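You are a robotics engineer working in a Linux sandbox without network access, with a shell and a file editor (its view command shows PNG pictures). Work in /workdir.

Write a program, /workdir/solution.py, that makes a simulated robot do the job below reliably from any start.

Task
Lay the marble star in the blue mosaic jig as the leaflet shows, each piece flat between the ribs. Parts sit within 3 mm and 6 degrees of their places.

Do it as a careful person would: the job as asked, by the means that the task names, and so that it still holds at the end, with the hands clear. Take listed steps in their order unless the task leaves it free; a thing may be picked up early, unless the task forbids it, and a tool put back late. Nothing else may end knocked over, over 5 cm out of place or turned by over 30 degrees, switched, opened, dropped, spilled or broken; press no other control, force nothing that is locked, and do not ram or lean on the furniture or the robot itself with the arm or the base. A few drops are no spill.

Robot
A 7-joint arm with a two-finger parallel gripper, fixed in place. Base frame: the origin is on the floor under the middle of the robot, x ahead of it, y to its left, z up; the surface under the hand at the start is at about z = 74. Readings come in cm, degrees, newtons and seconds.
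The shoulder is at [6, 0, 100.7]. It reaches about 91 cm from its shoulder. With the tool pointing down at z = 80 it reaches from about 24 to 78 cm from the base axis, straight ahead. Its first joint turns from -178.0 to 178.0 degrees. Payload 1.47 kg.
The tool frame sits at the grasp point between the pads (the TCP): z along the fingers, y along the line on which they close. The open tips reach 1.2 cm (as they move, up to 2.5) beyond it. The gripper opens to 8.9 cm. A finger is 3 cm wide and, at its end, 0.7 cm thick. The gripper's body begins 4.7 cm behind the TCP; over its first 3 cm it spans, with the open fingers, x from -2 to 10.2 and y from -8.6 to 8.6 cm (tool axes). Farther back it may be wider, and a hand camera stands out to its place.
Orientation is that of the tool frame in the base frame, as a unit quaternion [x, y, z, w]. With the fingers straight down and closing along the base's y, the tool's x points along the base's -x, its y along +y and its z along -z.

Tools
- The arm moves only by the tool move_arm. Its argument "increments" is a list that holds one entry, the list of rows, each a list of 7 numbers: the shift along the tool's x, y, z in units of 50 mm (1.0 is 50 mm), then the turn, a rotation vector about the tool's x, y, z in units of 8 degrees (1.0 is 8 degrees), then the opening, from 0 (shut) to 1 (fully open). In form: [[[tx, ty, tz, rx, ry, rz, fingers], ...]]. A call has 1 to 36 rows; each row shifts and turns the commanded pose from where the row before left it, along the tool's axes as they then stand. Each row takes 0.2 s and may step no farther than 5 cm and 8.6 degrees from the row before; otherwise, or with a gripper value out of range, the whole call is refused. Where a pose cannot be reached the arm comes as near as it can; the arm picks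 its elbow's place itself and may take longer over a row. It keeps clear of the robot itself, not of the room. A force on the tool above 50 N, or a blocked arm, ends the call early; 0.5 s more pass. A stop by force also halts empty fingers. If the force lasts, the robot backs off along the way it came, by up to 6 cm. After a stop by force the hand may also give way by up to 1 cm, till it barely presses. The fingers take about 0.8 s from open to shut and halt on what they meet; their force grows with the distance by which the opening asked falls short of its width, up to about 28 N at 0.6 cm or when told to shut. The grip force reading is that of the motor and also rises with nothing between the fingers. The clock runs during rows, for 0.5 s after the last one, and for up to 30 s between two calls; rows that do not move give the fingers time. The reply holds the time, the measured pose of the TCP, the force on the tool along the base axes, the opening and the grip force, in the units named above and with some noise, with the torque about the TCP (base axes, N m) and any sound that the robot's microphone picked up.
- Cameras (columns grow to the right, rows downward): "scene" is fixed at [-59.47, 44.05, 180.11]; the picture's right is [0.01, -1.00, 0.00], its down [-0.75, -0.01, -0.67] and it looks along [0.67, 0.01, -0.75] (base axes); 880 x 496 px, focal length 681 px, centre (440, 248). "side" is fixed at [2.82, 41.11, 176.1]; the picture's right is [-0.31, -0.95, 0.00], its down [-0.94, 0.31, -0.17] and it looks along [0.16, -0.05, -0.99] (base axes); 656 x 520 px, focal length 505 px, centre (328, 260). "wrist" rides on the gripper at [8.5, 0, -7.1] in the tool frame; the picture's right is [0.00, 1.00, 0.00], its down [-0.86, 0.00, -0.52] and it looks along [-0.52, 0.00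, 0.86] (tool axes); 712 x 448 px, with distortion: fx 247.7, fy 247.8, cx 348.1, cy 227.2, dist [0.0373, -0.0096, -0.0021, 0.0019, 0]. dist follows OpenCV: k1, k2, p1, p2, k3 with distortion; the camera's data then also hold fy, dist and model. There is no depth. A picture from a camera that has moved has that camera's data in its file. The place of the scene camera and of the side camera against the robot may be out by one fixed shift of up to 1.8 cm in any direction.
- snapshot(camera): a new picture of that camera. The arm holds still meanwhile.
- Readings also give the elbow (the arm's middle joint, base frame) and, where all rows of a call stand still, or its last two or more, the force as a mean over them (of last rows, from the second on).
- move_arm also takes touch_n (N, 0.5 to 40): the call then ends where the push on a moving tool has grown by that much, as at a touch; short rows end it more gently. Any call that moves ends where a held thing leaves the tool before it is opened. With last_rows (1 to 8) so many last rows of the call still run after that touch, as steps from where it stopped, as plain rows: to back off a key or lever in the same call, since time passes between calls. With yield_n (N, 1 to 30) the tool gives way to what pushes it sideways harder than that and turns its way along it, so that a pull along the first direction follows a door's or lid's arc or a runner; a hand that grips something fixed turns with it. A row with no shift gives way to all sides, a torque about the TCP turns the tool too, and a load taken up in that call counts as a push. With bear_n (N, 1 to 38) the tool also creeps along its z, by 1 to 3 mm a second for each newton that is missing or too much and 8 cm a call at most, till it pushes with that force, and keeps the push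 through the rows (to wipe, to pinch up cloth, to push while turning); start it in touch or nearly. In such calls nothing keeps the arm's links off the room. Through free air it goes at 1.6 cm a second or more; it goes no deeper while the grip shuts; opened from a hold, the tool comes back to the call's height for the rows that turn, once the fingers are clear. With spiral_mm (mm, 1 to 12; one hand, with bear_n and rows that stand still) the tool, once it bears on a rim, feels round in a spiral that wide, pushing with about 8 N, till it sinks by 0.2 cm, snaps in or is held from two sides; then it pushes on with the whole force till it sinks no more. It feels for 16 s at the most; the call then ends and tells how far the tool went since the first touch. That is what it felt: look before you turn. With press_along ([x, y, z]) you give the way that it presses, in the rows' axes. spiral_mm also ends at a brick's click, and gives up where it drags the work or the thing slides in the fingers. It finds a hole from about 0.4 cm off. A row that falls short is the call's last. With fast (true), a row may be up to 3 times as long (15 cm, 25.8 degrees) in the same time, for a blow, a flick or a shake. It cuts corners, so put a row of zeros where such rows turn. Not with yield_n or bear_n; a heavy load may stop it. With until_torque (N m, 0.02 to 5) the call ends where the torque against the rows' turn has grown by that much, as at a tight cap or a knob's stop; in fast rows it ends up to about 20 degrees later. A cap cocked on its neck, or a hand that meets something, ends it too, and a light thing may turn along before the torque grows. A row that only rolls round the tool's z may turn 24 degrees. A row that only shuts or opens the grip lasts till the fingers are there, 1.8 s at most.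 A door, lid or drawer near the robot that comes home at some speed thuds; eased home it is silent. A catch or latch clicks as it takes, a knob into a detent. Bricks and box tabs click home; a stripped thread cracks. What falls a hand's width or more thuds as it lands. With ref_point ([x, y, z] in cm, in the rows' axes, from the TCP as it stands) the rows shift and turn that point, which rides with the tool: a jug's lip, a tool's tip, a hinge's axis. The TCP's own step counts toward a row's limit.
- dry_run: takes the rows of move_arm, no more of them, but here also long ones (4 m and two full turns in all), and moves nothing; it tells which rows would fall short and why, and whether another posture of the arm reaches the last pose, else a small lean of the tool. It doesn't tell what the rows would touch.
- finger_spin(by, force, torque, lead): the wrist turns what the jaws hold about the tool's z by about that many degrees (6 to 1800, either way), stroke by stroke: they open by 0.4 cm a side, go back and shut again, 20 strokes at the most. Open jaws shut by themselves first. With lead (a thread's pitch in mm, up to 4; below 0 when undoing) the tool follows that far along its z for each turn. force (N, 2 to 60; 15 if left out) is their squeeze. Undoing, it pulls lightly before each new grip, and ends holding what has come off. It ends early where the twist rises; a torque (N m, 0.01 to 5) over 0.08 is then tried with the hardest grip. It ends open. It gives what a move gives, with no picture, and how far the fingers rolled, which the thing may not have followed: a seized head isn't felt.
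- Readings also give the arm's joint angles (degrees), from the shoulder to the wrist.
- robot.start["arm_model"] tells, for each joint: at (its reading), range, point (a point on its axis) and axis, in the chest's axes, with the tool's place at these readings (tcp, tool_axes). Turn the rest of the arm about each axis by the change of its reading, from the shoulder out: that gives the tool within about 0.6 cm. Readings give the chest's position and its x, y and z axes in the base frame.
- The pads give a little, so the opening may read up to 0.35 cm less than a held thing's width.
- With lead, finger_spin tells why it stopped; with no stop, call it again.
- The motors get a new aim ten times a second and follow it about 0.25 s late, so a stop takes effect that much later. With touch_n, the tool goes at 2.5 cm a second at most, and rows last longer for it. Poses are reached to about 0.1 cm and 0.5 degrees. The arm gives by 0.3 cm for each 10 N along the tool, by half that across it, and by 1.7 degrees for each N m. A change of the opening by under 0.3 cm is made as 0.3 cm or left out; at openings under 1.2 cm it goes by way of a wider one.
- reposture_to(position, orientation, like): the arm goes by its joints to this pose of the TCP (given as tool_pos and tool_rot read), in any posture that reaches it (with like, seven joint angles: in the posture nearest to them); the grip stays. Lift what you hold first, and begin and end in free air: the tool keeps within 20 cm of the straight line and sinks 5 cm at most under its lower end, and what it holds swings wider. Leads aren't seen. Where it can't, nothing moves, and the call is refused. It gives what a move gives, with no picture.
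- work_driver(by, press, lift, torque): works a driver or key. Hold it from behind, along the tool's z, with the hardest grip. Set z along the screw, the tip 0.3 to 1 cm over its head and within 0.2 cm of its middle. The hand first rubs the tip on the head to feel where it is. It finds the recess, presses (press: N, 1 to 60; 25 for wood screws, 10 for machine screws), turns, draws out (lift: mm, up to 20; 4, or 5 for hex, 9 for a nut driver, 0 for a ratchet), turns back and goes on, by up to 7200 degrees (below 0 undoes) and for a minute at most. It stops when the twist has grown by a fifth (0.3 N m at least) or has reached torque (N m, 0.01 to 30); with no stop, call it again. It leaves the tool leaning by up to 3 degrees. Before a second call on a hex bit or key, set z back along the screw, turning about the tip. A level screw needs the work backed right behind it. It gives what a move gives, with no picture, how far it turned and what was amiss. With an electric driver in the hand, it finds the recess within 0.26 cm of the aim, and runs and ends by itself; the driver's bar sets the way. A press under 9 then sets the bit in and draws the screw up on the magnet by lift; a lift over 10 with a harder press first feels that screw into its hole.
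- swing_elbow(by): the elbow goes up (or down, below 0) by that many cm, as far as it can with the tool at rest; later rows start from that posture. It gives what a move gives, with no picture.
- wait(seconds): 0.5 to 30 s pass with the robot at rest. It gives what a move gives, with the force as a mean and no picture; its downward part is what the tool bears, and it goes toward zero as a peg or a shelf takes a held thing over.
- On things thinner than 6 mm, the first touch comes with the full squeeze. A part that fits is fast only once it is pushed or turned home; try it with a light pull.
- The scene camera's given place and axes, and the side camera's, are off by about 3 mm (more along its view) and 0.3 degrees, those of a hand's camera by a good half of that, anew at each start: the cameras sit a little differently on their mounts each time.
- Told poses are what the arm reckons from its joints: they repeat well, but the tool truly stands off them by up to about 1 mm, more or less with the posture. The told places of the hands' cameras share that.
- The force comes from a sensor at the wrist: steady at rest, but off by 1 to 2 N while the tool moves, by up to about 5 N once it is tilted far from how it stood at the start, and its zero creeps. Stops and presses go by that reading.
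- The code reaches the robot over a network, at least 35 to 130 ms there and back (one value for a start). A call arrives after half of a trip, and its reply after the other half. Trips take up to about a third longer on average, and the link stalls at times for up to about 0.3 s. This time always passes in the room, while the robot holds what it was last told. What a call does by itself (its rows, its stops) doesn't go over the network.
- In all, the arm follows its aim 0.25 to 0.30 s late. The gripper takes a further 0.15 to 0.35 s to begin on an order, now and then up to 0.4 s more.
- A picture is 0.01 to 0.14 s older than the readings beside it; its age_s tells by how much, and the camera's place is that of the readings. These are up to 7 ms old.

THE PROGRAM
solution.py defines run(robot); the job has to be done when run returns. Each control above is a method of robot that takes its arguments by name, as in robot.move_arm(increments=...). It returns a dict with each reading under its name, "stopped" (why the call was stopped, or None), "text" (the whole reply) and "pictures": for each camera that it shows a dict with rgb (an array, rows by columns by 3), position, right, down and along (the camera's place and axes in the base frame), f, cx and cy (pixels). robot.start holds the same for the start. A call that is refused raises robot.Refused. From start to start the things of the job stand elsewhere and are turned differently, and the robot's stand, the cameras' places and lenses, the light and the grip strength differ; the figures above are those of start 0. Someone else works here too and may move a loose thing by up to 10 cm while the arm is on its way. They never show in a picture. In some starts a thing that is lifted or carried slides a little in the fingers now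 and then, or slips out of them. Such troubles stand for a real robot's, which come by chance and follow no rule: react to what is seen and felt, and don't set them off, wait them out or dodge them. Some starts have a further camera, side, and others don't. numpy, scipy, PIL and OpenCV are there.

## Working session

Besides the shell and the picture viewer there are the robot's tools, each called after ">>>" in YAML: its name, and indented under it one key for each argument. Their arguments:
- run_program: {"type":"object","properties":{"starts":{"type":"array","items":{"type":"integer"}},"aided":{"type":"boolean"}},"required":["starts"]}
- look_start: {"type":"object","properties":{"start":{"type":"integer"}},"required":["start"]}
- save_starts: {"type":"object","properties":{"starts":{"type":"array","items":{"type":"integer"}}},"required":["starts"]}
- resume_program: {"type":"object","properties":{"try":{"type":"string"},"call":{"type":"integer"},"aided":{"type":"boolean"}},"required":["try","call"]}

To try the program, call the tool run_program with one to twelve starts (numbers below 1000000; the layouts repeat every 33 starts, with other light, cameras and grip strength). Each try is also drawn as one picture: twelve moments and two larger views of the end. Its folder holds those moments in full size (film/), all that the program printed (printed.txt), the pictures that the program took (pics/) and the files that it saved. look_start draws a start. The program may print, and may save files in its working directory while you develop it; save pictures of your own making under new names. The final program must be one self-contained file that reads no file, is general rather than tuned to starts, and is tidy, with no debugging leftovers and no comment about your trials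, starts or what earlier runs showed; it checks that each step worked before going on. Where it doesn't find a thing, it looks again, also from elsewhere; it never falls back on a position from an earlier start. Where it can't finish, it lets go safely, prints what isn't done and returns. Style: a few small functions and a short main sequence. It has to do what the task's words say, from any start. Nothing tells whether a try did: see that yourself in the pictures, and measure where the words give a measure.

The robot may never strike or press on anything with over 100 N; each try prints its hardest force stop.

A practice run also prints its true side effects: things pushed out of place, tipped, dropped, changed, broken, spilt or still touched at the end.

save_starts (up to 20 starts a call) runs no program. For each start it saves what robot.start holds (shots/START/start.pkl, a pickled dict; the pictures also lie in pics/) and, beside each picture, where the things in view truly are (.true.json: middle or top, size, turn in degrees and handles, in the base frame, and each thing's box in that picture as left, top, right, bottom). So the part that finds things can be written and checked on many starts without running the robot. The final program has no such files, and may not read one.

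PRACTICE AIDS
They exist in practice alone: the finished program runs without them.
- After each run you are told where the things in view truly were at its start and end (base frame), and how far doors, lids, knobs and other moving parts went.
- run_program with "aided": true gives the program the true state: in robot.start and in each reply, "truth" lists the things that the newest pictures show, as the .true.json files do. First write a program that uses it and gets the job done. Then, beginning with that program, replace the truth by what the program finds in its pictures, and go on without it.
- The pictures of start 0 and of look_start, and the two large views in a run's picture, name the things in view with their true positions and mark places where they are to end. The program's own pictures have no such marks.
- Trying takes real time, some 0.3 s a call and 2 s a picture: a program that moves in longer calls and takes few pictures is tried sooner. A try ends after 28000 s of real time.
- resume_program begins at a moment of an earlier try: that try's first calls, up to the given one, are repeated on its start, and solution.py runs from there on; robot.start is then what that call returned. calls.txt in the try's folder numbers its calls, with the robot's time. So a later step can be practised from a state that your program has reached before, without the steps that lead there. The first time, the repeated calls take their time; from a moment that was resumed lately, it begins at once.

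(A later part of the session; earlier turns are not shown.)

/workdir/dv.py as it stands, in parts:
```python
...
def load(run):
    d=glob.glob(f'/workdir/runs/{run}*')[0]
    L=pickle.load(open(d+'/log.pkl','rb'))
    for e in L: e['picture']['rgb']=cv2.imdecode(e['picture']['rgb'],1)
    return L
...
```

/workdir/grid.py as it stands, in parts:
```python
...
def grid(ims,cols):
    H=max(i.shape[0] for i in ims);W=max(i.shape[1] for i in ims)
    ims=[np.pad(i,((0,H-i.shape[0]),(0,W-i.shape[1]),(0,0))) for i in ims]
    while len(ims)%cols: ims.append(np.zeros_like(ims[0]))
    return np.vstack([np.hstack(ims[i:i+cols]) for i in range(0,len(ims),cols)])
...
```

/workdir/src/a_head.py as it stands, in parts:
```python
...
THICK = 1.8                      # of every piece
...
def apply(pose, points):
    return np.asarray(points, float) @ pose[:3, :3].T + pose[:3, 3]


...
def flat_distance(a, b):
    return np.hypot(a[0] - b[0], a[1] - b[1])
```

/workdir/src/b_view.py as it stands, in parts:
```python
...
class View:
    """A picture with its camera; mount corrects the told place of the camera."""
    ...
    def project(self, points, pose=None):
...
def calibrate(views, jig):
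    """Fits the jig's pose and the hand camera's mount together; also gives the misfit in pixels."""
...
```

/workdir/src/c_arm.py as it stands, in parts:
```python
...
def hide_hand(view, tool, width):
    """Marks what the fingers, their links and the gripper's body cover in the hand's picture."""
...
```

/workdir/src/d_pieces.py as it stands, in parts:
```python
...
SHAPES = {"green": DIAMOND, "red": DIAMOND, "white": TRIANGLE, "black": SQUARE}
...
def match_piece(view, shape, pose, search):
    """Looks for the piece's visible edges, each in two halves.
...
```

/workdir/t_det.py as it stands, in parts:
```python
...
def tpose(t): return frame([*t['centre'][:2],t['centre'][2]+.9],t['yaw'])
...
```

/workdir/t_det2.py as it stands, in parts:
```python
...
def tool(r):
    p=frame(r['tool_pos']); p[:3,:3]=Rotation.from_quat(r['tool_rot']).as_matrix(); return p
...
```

View /workdir/v/a.png

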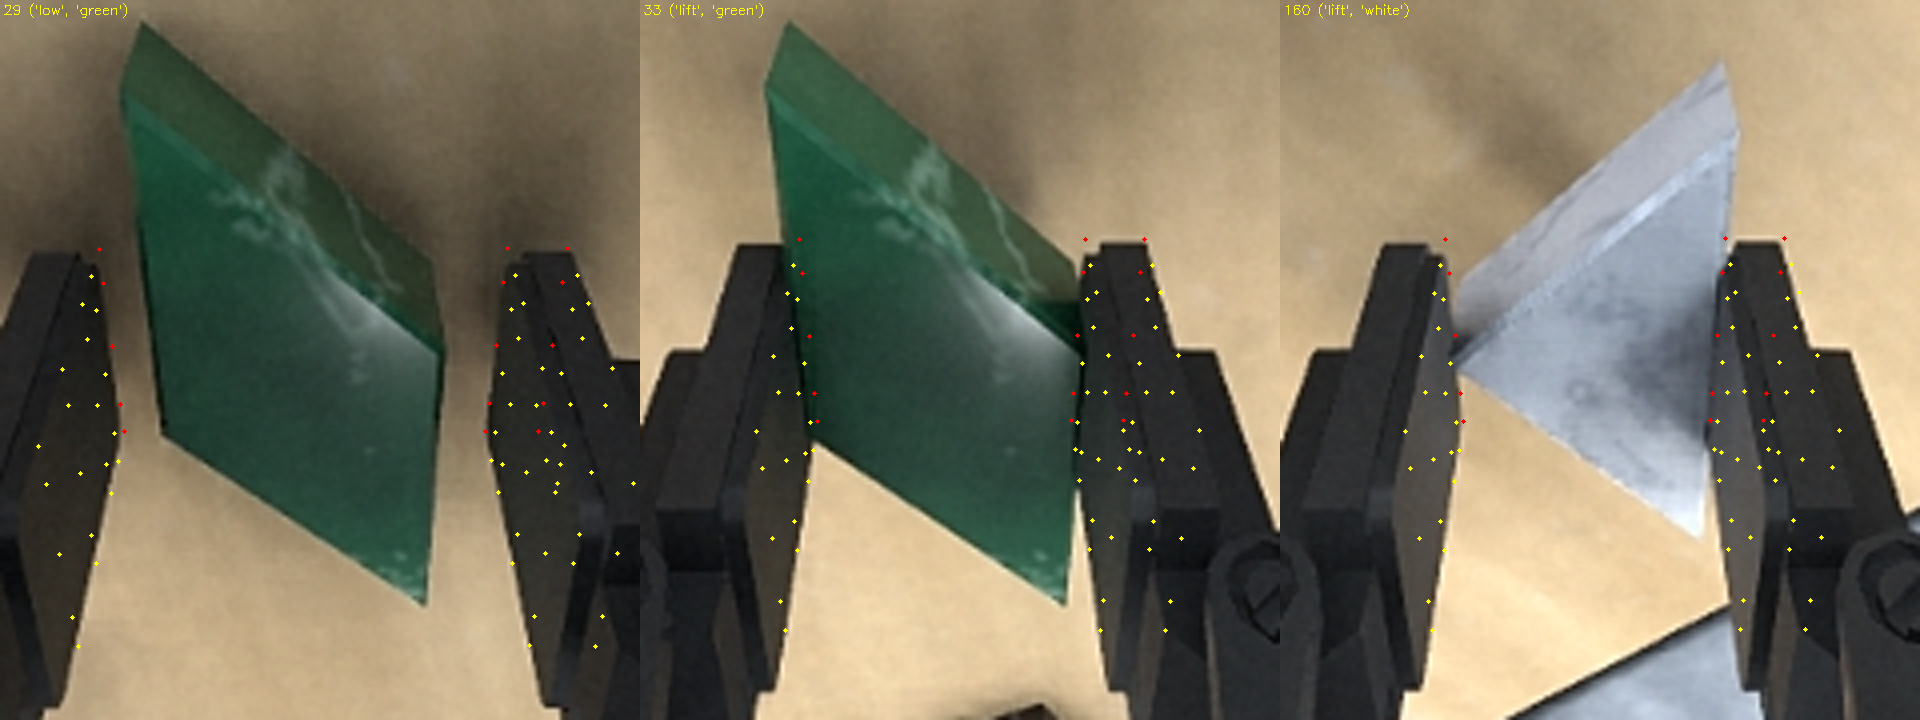

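```bash
cd /workdir; cat > t_close2.py <<'E'
from t_det2 import *
L=load('005'); jig,mount=pickle.load(open('runs/005_start0/cal.pkl','rb'))
V=[View(e['picture']) for e in L if e['tag']=='jig']+[View(e['picture']) for e in L if e['n'] in (35,27)]
jig,mount,f=calibrate(V,jig)
def view(e):
    v=View(e['picture'],mount); hide_hand(v,tool(e['reading']),e['reading']['gripper_width']); return v
E={e['n']:e for e in L}
def crop(e,v,sh,P,S=6,half=(55,85),m=None):
    c=v.project(P[:3,3]-[0,0,.5]).astype(int); o=np.maximum(c-half,0); im=img(e,(*o,*(o+2*np.array(half))),S)
    for dz,col in ((0,(0,255,255)),(THICK,(255,255,0))):
        for a,s in zip(sh.corners,sh.sides):
            for u in (v.project(apply(P,a+np.linspace(0,1,10)[:,None]*s-[0,0,dz]))-o+.5)*S: cv2.circle(im,(int(u[0]),int(u[1])),1,col,-1)
    if m is not None:
        for r in m:
            u=(r[3:5]-o+.5)*S; cv2.circle(im,(int(u[0]),int(u[1])),3,(0,0,255) if r[7]>0 else (255,0,255),-1)
    return im
if __name__=='__main__':
  ims=[]
  for n in (29,84,156):
    e=E[n]; v=view(e); T=tool(e['reading']); col=e['tag'][1]
    t=min((t for t in e['truth'] if t['name'].startswith(col)),key=lambda t:flat_distance(t['centre'],T[:,3])); P=tpose(t)
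    ims.append(crop(e,v,SHAPES[col],P,5,m=match_piece(v,SHAPES[col],P,3)))
  cv2.imwrite('v/a.png',grid(ims,3))
E
python3 t_close2.py
```

```text
(no output)
```

View /workdir/v/a.png

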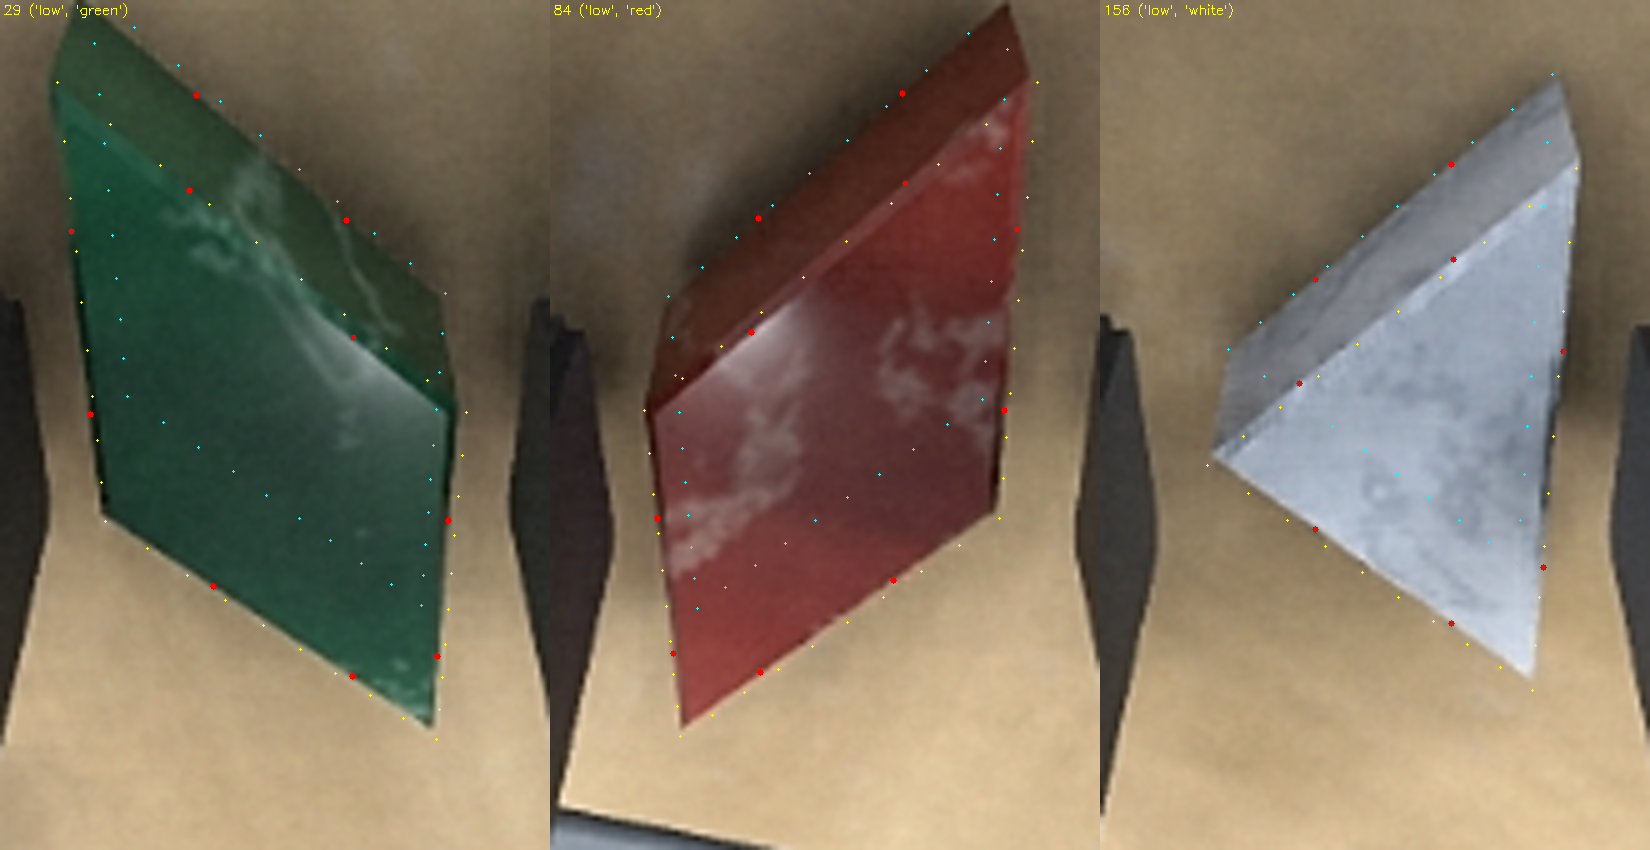

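```bash
cd /workdir; cat build.sh; for f in src/a_head.py src/b_view.py; do echo "#### $f"; cat $f; done
```

```text
#!/bin/bash
# build.sh main-part [dev]
cd /workdir; cat src/a_head.py src/b_view.py src/c_arm.py src/d_pieces.py $(ls src/[e-w]_*.py 2>/dev/null) $@ > solution.py
#### src/a_head.py
"""Lay the marble star in the blue jig: green diamonds, red diamonds, white triangles, black squares.

Lengths are in cm, angles in degrees, forces in N. Poses are 4 x 4 matrices in the base frame.
"""
from dataclasses import dataclass

import cv2
import numpy as np
from scipy.ndimage import gaussian_filter1d, map_coordinates
from scipy.optimize import least_squares
from scipy.spatial.transform import Rotation

TABLE = 74.0
THICK = 1.8                      # of every piece
STAR = 5.4                       # edge of the star, along the middle of a rib
RIM_IN, RIM_OUT = 9.13, 9.79     # half widths of the jig's rim
FLOOR, RIB, RIM = 0.8, 1.13, 1.2  # heights in the jig, over the table
FULL_OPEN = 8.89


# ---------------------------------------------------------------- geometry

def wrap(angle, period=360.0):
    return (angle + period / 2) % period - period / 2


def unit(angle):
    return np.array([np.cos(np.radians(angle)), np.sin(np.radians(angle)), 0.0])


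def frame(xyz=(0, 0, 0), yaw=0.0, pitch=0.0, roll=0.0):
    pose = np.eye(4)
    pose[:3, :3] = Rotation.from_euler("ZYX", [yaw, pitch, roll], degrees=True).as_matrix()
    pose[:3, 3] = xyz
    return pose


def nudged(pose, step):
    """The pose shifted by step[:3] and turned by step[3:], both along its own axes."""
    change = frame(step[:3])
    change[:3, :3] = Rotation.from_rotvec(step[3:], degrees=True).as_matrix()
    return pose @ change


def apply(pose, points):
    return np.asarray(points, float) @ pose[:3, :3].T + pose[:3, 3]


def yaw_of(pose):
    return np.degrees(np.arctan2(pose[1, 0], pose[0, 0]))


def tilt_of(pose):
    return np.degrees(np.arccos(min(1.0, abs(pose[2, 2]))))


def flat_distance(a, b):
    return np.hypot(a[0] - b[0], a[1] - b[1])

#### src/b_view.py

# ---------------------------------------------------------------- pictures

WOOD, BLUE, GREEN, RED, WHITE, GREY, BLACK, OTHER, HIDDEN = range(9)


def materials(rgb):
    """Labels each pixel by its colour and brightness against those of the table's wood."""
    r, g, b = np.moveaxis(np.log(cv2.GaussianBlur(rgb, (0, 0), 0.7) + 8), -1, 0)
    u, v, light = r - g, b - g, (r + g + b) / 3
    wood = (u > 0.03) & (u < 0.35) & (v < -0.1) & (light > 4.3)
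    base = [np.median(x[wood]) for x in (u, v, light)] if wood.mean() > 0.02 else (0.17, -0.26, 5.0)
    u, v, light = u - base[0], v - base[1], light - base[2]
    return np.uint8(np.select(
        [(u < -0.34) & (v > 0.33), (u < -0.3) & (v < 0.25), u > 0.2, (abs(u) < 0.14) & (v < 0.13) & (light > -0.7),
         light < -0.4, (v > 0.13) & (light > 0.05), v > 0.13],
        [BLUE, GREEN, RED, WOOD, BLACK, WHITE, GREY], OTHER))


class View:
    """A picture with its camera; mount corrects the told place of the camera."""

    def __init__(self, picture, mount=np.zeros(6)):
        self.rgb = np.float32(picture["rgb"])
        u, _, vt = np.linalg.svd(np.array([picture[k] for k in ("right", "down", "along")]).T)
        self.told = frame(picture["position"])
        self.told[:3, :3] = u @ vt
        self.pose = nudged(self.told, mount)
        self.focal = np.array([picture["f"], picture.get("fy", picture["f"])])
        self.centre = np.array([picture["cx"], picture["cy"]])
        self.dist = np.array(picture.get("dist", np.zeros(5)), float)
        self.labels = materials(self.rgb)
        self.clear = np.zeros(self.rgb.shape[:2], np.uint8)
        self.clear[3:-3, 3:-3] = 1

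    def project(self, points, pose=None):
        pose = self.pose if pose is None else pose
        q = (points - pose[:3, 3]) @ pose[:3, :3]
        depth = np.maximum(q[..., 2], 1e-3)
        x, y = np.clip(q[..., 0] / depth, -2, 2), np.clip(q[..., 1] / depth, -2, 2)
        k1, k2, p1, p2, k3 = self.dist
        r = x * x + y * y
        gain = 1 + r * (k1 + r * (k2 + r * k3))
        return self.centre + self.focal * np.stack(
            [x * gain + 2 * p1 * x * y + p2 * (r + 2 * x * x),
             y * gain + p1 * (r + 2 * y * y) + 2 * p2 * x * y], -1)

    def hide(self, corners, margin=2):
        """Marks a convex body as standing in the way."""
        hull = cv2.convexHull(np.int32(self.project(corners).round()))
        cv2.fillConvexPoly(self.clear, hull, 0)
        cv2.polylines(self.clear, [hull], True, 0, 2 * margin)

    def sample(self, pixels):
        """Colours at the pixels (rows x columns x 2), and where they show the room."""
        pixels = np.float32(pixels)
        return (cv2.remap(self.rgb, pixels, None, cv2.INTER_CUBIC),
                cv2.remap(self.clear, pixels, None, cv2.INTER_NEAREST) > 0)

    def labels_at(self, points):
        pixels = np.int32(self.project(points).round())
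        x, y = pixels[..., 0].clip(0, self.clear.shape[1] - 1), pixels[..., 1].clip(0, self.clear.shape[0] - 1)
        return np.where(self.clear[y, x], self.labels[y, x], HIDDEN)

    def from_above(self, grid, z):
        """The picture redrawn on a level grid at height z."""
        return self.sample(self.project(np.dstack([grid, np.full(grid.shape[:2], z)])))

    def profiles(self, points, normals, offsets):
        """Colours across edges: gives the pixels, their normals, the colours and which are usable."""
        at = self.project(points)
        along = self.project(points + 0.01 * np.cross(normals, [0, 0, 1])) - at
        along /= np.linalg.norm(along, axis=1, keepdims=True) + 1e-9
        across = along[:, ::-1] * [-1, 1]
        across *= np.sign(np.sum((self.project(points + 0.01 * normals) - at) * across, 1))[:, None]
        line = at[:, None] + offsets[:, None] * across[:, None]
        colours, clear = zip(*(self.sample(line + k * along[:, None]) for k in (-1.5, -0.5, 0.5, 1.5)))
        return at, across, np.mean(colours, 0), np.all(clear, (0, 2))


def level_grid(centre, half, step):
    ticks = np.arange(-half, half + step / 2, step)
    return np.dstack(np.meshgrid(centre[0] + ticks, centre[1] + ticks))


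def is_blue(rgb):
    r, g, b = np.moveaxis(rgb, -1, 0)
    return (r < 0.62 * b) & (g < 0.92 * b) & (g > 1.15 * r) & (b > 45)


def peaks(score, offsets):
    """For each row of the score: the offset of its peak, and its height (0 where it has none)."""
    rows, best = np.arange(len(score)), score.argmax(1)
    k = best.clip(1, len(offsets) - 2)
    a, b, c = score[rows, k - 1], score[rows, k], score[rows, k + 1]
    shift = np.clip((a - c) / (2 * (a - 2 * b + c) - 1e-9), -1, 1)
    return offsets[k] + shift * (offsets[1] - offsets[0]), np.where(best == k, b, 0)


# ---------------------------------------------------------------- the jig

def spot_jig(view, centre, half):
    """Rough pose of the blue square in a view, and how much of it shows."""
    step = 0.3
    grid = level_grid(centre, half, step)
    rgb, clear = view.from_above(grid, TABLE + RIM)
    blue = np.float32(is_blue(rgb) & clear)
    local = level_grid((0, 0), 17, step)
    best = (0.0, None)
    for yaw in np.arange(-45, 45, 1.5):
        side = np.abs(local @ frame(yaw=yaw)[:2, :2]).max(2)
        inside, ring = side < RIM_OUT, (side >= RIM_OUT) & (side < RIM_OUT + 2)
        score = cv2.filter2D(blue, -1, np.float32(1.0 * inside - ring) / inside.sum(), borderType=cv2.BORDER_CONSTANT)
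        k = np.unravel_index(score.argmax(), score.shape)
        if score[k] > best[0]:
            best = (score[k], frame([*grid[k], TABLE], yaw))
    return best


def jig_edges():
    """Points and normals in the jig's frame: outer rim edge (sort 0), inner rim edge (1), ribs (2)."""
    rows = []
    for angle in range(0, 360, 90):
        out = unit(angle)
        for t in np.linspace(-8.5, 8.5, 25):
            rows.append((out * RIM_OUT + t * unit(angle + 90) + [0, 0, RIM], out, 0))
            rows.append((out * RIM_IN + t * unit(angle + 90) + [0, 0, RIM], -out, 1))
    for angle in range(0, 360, 45):
        for start, way in ((0, angle), (1, angle + 45), (1, angle - 45)):
            for t in np.linspace(0.2, 0.8, 5):
                rows.append((STAR * (start * unit(angle) + t * unit(way)) + [0, 0, RIB], unit(way + 90), 2))
    return [np.array(column) for column in zip(*rows)]


def match_jig(view, jig, search):
    """Finds the jig's edges near where they should be: (jig points, pixels, pixel normals)."""
    points, normals, sort = jig_edges()
    offsets = np.arange(-search - 2, search + 2.1, 0.25)
    at, across, colours, clear = view.profiles(apply(jig, points), normals @ jig[:3, :3].T, offsets)
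    grey = np.log(colours.mean(2) + 10)
    slope = gaussian_filter1d(grey, 2, axis=1, order=1) * 4
    ridge = -gaussian_filter1d(grey, 3, axis=1, order=2) * 16
    score = np.choose(sort[:, None], [np.abs(slope), -slope, ridge])
    shift, strength = peaks(score[:, 8:-8], offsets[8:-8])
    good = clear & (strength > 0.02) & is_blue(np.where(sort[:, None] == 0, colours[:, 0], colours.mean(1)))
    return points[good], (at + shift[:, None] * across)[good], across[good]


def calibrate(views, jig):
    """Fits the jig's pose and the hand camera's mount together; also gives the misfit in pixels."""
    def moved(x):
        return nudged(jig, [x[6], x[7], 0, 0, 0, x[8]])

    def misfit(x):
        parts = [np.sum((view.project(apply(moved(x), points), nudged(view.told, x[:6])) - pixels) * across, 1)
                 for view, (points, pixels, across) in zip(views, matches)]
        return np.concatenate(parts + [x[:6]])

    x = np.zeros(9)
    for search in (7, 5, 3, 2, 1.5):
        for view in views:
            view.pose = nudged(view.told, x[:6])
        matches = [match_jig(view, moved(x), search) for view in views]
        fit = least_squares(misfit, x, loss="soft_l1", f_scale=0.3)
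        x = fit.x
    found = np.sum(np.abs(fit.fun) < 0.5) / (len(views) * len(jig_edges()[0]))
    return moved(x), x[:6], found
```

```bash
cd /workdir; for f in src/c_arm.py src/d_pieces.py; do echo "#### $f"; cat $f; done
```

```text
#### src/c_arm.py

# ---------------------------------------------------------------- the arm

def tip_length(width):
    """How far the finger tips reach beyond the TCP; they swing out on links as the gripper shuts."""
    return np.sqrt(5.5 ** 2 - (3.55 - (FULL_OPEN - width) / 2) ** 2) - 3.0


def box(xs, ys, zs):
    return np.array([(x, y, z) for x in xs for y in ys for z in zs], float)


def hide_hand(view, tool, width):
    """Marks what the fingers, their links and the gripper's body cover in the hand's picture."""
    pad, tip = width / 2, tip_length(width)
    parts = [box((-1.55, 1.55), (pad, pad + 0.75), (tip, tip - 4)),
             box((-1.55, 1.55), (pad + 0.3, pad + 1.3), (tip - 1.8, tip - 5)),
             np.vstack([box((-1.7, 1.7), (pad + 0.3, pad + 1.8), (tip - 3.6, tip - 5)),
                        box((-1.7, 1.7), (pad + 0.3, pad + 4.6), (tip - 6.4, tip - 7))])]
    for side in (1, -1):
        for part in parts:
            view.hide(apply(tool, part * [1, side, 1]), 1)
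    view.clear[int(view.project(apply(tool, [2, 0, -4.4]))[1]):] = 0


class Arm:
    """Moves the hand through stances: x, y, z, turn and lean.

    Turn is the direction of the hand's camera, counted from straight out from the shoulder; it is
    near the last joint's angle and so must not wrap. Lean tips the fingers away from the shoulder.
    """

    def __init__(self, robot):
        self.robot = robot
        self.reading = robot.start
        self.shoulder = np.add(robot.start["chest position"], robot.start["arm_model"]["point"][1])
        self.mount = np.zeros(6)
        self.width = FULL_OPEN
        self.aim = self.pose
        self.stance = np.r_[self.place, wrap(yaw_of(self.aim) - self.bearing(self.place)), 0.0]

    @property
    def place(self):
        return np.array(self.reading["tool_pos"], float)

    @property
    def pose(self):
        pose = frame(self.place)
        pose[:3, :3] = Rotation.from_quat(self.reading["tool_rot"]).as_matrix()
        return pose

    def bearing(self, point):
        return np.degrees(np.arctan2(point[1] - self.shoulder[1], point[0] - self.shoulder[0]))

    def pose_at(self, stance):
        return frame(stance[:3], self.bearing(stance), -stance[4]) @ frame(yaw=stance[3], roll=180)

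    def row(self, a, b):
        step = np.linalg.inv(a) @ b
        turn = Rotation.from_matrix(step[:3, :3]).as_rotvec(degrees=True)
        return [float(v) for v in (*step[:3, 3] / 5, *turn / 8, self.width / FULL_OPEN)]

    def go(self, *stances, width=None, step=4.0, rest=1, **options):
        """Goes through the stances; tells whether it got there without a stop."""
        self.width = self.width if width is None else width
        path = [self.stance]
        for goal in np.array(stances, float).reshape(-1, 5):
            start = path[-1]
            swing = np.abs(goal - start)[3:].sum() + 1.3 * abs(self.bearing(goal) - self.bearing(start))
            count = int(np.ceil(max(np.linalg.norm((goal - start)[:3]) / step, swing / 7.5, 1)))
            path += list(np.linspace(start, goal, count + 1)[1:])
        path = path[1:] + [path[-1]] * rest
        for first in range(0, len(path), 36):
            part = path[first:first + 36]
            poses = [self.aim] + [self.pose_at(s) for s in part]
            rows = [self.row(a, b) for a, b in zip(poses, poses[1:])]
            self.reading = self.robot.move_arm(increments=[rows], **options)
            self.stance, self.aim = part[-1], poses[-1]
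            if self.reading["stopped"]:
                near = min(part, key=lambda s: np.linalg.norm(self.pose_at(s) - self.pose))
                self.stance = np.r_[self.place, near[3:]]
                self.aim = self.pose_at(self.stance)
                return False
        return True

    def shift(self, by, **options):
        return self.go(self.stance + np.r_[by, 0, 0], **options)

    def look(self, camera="wrist"):
        picture = self.robot.snapshot(camera=camera)["pictures"][camera]
        return View(picture, self.mount) if camera == "wrist" else View(picture)

#### src/d_pieces.py

# ---------------------------------------------------------------- the pieces

@dataclass(eq=False)
class Shape:
    """A piece's frame lies in the middle of its top face. Grips are directions of the tool's x."""
    name: str
    corners: np.ndarray
    period: int
    width: float
    grips: tuple

    def __post_init__(self):
        self.corners = np.c_[self.corners, np.zeros(len(self.corners))]
        self.sides = np.roll(self.corners, -1, 0) - self.corners
        self.normals = np.cross(self.sides, [0, 0, 1]) / np.linalg.norm(self.sides, axis=1)[:, None]
        self.body = np.vstack([self.corners, self.corners - [0, 0, THICK]])
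        spread = np.linspace(0.1, 0.9, 5)[:, None, None] * self.sides + self.corners
        self.border = spread.reshape(-1, 3)
        middle = self.corners.mean(0)
        self.face = np.vstack([middle + k * (self.border - middle) for k in (0.25, 0.5, 0.75)])


DIAMOND = Shape("diamond", [(4.465, 0), (0, 1.85), (-4.465, 0), (0, -1.85)], 180, 3.42, (22.5, -22.5, 157.5, -157.5))
TRIANGLE = Shape("triangle", [(-1.668, 0), (1.668, -3.335), (1.668, 3.335)], 360, 3.34, (90, -90))
SQUARE = Shape("square", [(2.5, -2.5), (2.5, 2.5), (-2.5, 2.5), (-2.5, -2.5)], 90, 5.0, (0, 90, 180, -90))
SHAPES = {"green": DIAMOND, "red": DIAMOND, "white": TRIANGLE, "black": SQUARE}
LABELS = {"green": GREEN, "red": RED, "white": WHITE, "black": BLACK}


@dataclass(eq=False)
class Piece:
    colour: str
    pose: np.ndarray
    score: float = 0.0

    @property
    def shape(self):
        return SHAPES[self.colour]

    @property
    def place(self):
        return self.pose[:3, 3]


def line_strengths(view, grid, z, angles):
    """For each direction of the normal, how strong a straight edge runs through each grid point."""
    step = grid[0, 1, 0] - grid[0, 0, 0]
    rgb, clear = view.from_above(grid, z)
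    clear = cv2.erode(np.float32(clear), np.ones((3, 3)))[..., None]
    tone = cv2.GaussianBlur(np.log(rgb.clip(0) + 20), (0, 0), 0.9)
    dy, dx = (clear * d / step for d in np.gradient(tone, axis=(0, 1)))
    local = level_grid((0, 0), step * np.ceil(2.0 / step), step)
    maps = []
    for angle in angles:
        nx, ny, _ = np.float32(unit(angle))
        kernel = np.maximum(0, 1 - np.abs(local @ [nx, ny]) / step) * (np.abs(local @ [ny, -nx]) < 1.9)
        slope = cv2.filter2D(np.float32(dx * nx + dy * ny), -1, np.float32(kernel / kernel.sum()))
        maps.append(np.sqrt(np.einsum("ijk,ijk->ij", slope, slope)))
    return maps


def outline_guesses(view, centre, half, shapes, top, step=0.2):
    """Poses at which all sides of a shape lie on edges: a list of (shape, pose)."""
    grid = level_grid(centre, half + 3, step)
    angles = np.arange(0, 180, 5.625)
    upper, lower = (line_strengths(view, grid, z, angles) for z in (top, top - THICK))
    to_camera = np.float32(view.pose[:2, 3] - grid)
    votes = []
    for k, angle in enumerate(np.r_[angles, angles + 180]):
        facing = to_camera @ np.float32(unit(angle)[:2]) > 0
        a, b = upper[k % len(angles)], lower[k % len(angles)]
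        a, b = a / (a + 0.5), b / (b + 0.5)
        votes.append(np.pad(np.log(np.where(facing, 0.35 * a + 0.65 * b, a) + 0.02), 20, constant_values=-4))
    size, guesses = len(grid), []
    for shape in shapes:
        best, best_yaw = np.full((size, size), -9, np.float32), np.zeros((size, size))
        first = np.degrees(np.arctan2(shape.normals[:, 1], shape.normals[:, 0]))
        for yaw in np.arange(0, shape.period, 5.625):
            middles = apply(frame(yaw=yaw), shape.corners + shape.sides / 2)[:, :2]
            total = np.mean([votes[round((yaw + angle) / 5.625) % len(votes)][y:y + size, x:x + size]
                             for angle, (x, y) in zip(first, 20 + np.int32((middles / step).round()))], 0)
            best_yaw[total > best] = yaw
            best = np.maximum(best, total)
        summit = (best == cv2.dilate(best, np.ones((9, 9)))) & (best > np.log(0.4))
        guesses += [(shape, frame([*grid[k], top], best_yaw[k])) for k in zip(*np.nonzero(summit))]
    return guesses


def match_piece(view, shape, pose, search):
    """Looks for the piece's visible edges, each in two halves.

    Gives rows of (point in the piece's frame, pixel, pixel normal, strength); the strength is 0
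    where a half is in view but shows no edge.
    """
    offsets = np.arange(-search - 1.5, search + 1.6, 0.25)
    camera = apply(np.linalg.inv(pose), view.pose[:3, 3])
    rows = []
    for corner, side, normal in zip(shape.corners, shape.sides, shape.normals):
        for lo, hi in ((0.08, 0.5), (0.5, 0.92)):
            upper = corner + np.linspace(lo, hi, 9)[:, None] * side
            lower = upper - [0, 0, THICK]
            facing = (camera - corner) @ normal > 0
            normals = np.tile(pose[:3, :3] @ normal, (len(upper), 1))
            for points in (upper, lower)[:1 + facing]:
                at, across, colours, clear = view.profiles(apply(pose, points), normals, offsets)
                flank = np.sum((view.project(apply(pose, lower)) - view.project(apply(pose, upper))) * across, 1).mean()
                if clear.sum() < 4 or (facing and flank < 3.5 and points is upper):
                    continue
                slope = gaussian_filter1d(np.log(colours[clear].clip(0) + 20), 2, axis=1, order=1) * 4
                score = np.linalg.norm(np.median(slope, 0), axis=1)
                if facing and flank >= 3.5:
                    score = score * (offsets * (1 if points is upper else -1) < 0.6 * flank)
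                score = score * np.exp(-0.5 * (offsets / (1.2 * search)) ** 2)
                (shift,), (strength,) = peaks(score[None, 5:-5], offsets[5:-5])
                point, across = points[clear].mean(0), across[clear].mean(0)
                rows.append([*point, *(view.project(apply(pose, point)) + shift * across), *across, strength])
    return np.array(rows).reshape(-1, 8)


FLAT = np.array([1.0, 1.0, 0.001, 0.01, 0.01, 10.0])     # how far a piece on the table may be off a guess


def fit_piece(views, shape, guess, spread=FLAT, searches=(5, 3, 2)):
    """Refines a pose on the edges; gives it with the share of visible edge halves that agree."""
    def errors(x):
        pose = nudged(guess, x)
        return np.concatenate([np.sum((view.project(apply(pose, m[:, :3])) - m[:, 3:5]) * m[:, 5:7], 1)
                               for view, m in zip(views, matches)])

    x = np.zeros(6)
    for search in searches:
        matches = [match_piece(view, shape, nudged(guess, x), search) for view in views]
        rows = np.vstack(matches)
        if len(rows) < 4:
            return guess, 0.0
        weight = rows[:, 7] / (rows[:, 7] + 0.05) * np.where(rows[:, 2] < 0, 0.6, 1)
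        x = least_squares(lambda x: np.r_[errors(x) * weight, 0.3 * x / spread], x, x_scale=spread,
                          loss="cauchy", f_scale=0.2 * search, max_nfev=15).x
    agree = np.exp(-0.5 * (errors(x) / 1.0) ** 2) * np.minimum(1, rows[:, 7] / 0.05)
    return nudged(guess, x), agree.sum() / max(len(rows), 2 * len(shape.sides))


def likeness(view, colour, pose):
    """How much the view shows such a piece at that pose, 0 to 1; None where it is hidden.

    The face has to have the piece's colour (glare counts in part), and the ground round it not.
    """
    shape, own = SHAPES[colour], LABELS[colour]
    face = view.labels_at(apply(pose, shape.face))
    if np.mean(face == HIDDEN) > 0.3:
        return None
    face = face[face != HIDDEN]
    pale = np.mean((face == WHITE) | (face == GREY))
    inside = np.mean(face == own) + (0.6 * np.mean(face == GREY) if own == WHITE else 0.7 * pale)
    camera = apply(np.linalg.inv(pose), view.pose[:3, 3])
    facing = np.sum((camera - shape.corners) * shape.normals, 1) > 0
    ring = shape.border.reshape(5, -1, 3) + 0.5 * shape.normals - np.outer(facing, [0, 0, THICK])
    ring = view.labels_at(apply(pose, ring))
    same = ((ring == own) | ((ring == WHITE) & (pale > 0.5))).mean(0)
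    ground = np.sum((ring == WOOD) | (ring == BLUE)) / max(1, np.sum(ring != HIDDEN))
    return inside * (1 - 0.5 * same.max() - 0.5 * same.mean()) * min(1, 0.3 + 1.2 * ground)


def rate(views, colour, pose):
    scores = [s for s in (likeness(view, colour, pose) for view in views) if s is not None]
    return np.mean(scores) if scores else 0.0


def spot_pieces(views, colours, centre, half, top=TABLE + THICK):
    """All flat pieces of these colours that the views show round the centre, the likeliest first."""
    shapes = list(dict.fromkeys(SHAPES[c] for c in colours))
    guesses = [Piece(colour, pose, rate(views, colour, pose))
               for view in views for shape, pose in outline_guesses(view, centre, half, shapes, top)
               for colour in colours if SHAPES[colour] is shape]
    found = []
    for guess in sorted((g for g in guesses if g.score > 0.3), key=lambda g: -g.score):
        if not any(flat_distance(guess.place, p.place) < 2.5 and p.score > 0.6 for p in found):
            pose, agreement = fit_piece(views, guess.shape, guess.pose)
            found.append(Piece(guess.colour, pose, agreement * rate(views, guess.colour, pose)))
    best = []
    for piece in sorted(found, key=lambda p: -p.score):
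        if piece.score > 0.25 and all(flat_distance(piece.place, p.place) > 3 for p in best):
            best.append(piece)
    return best
```

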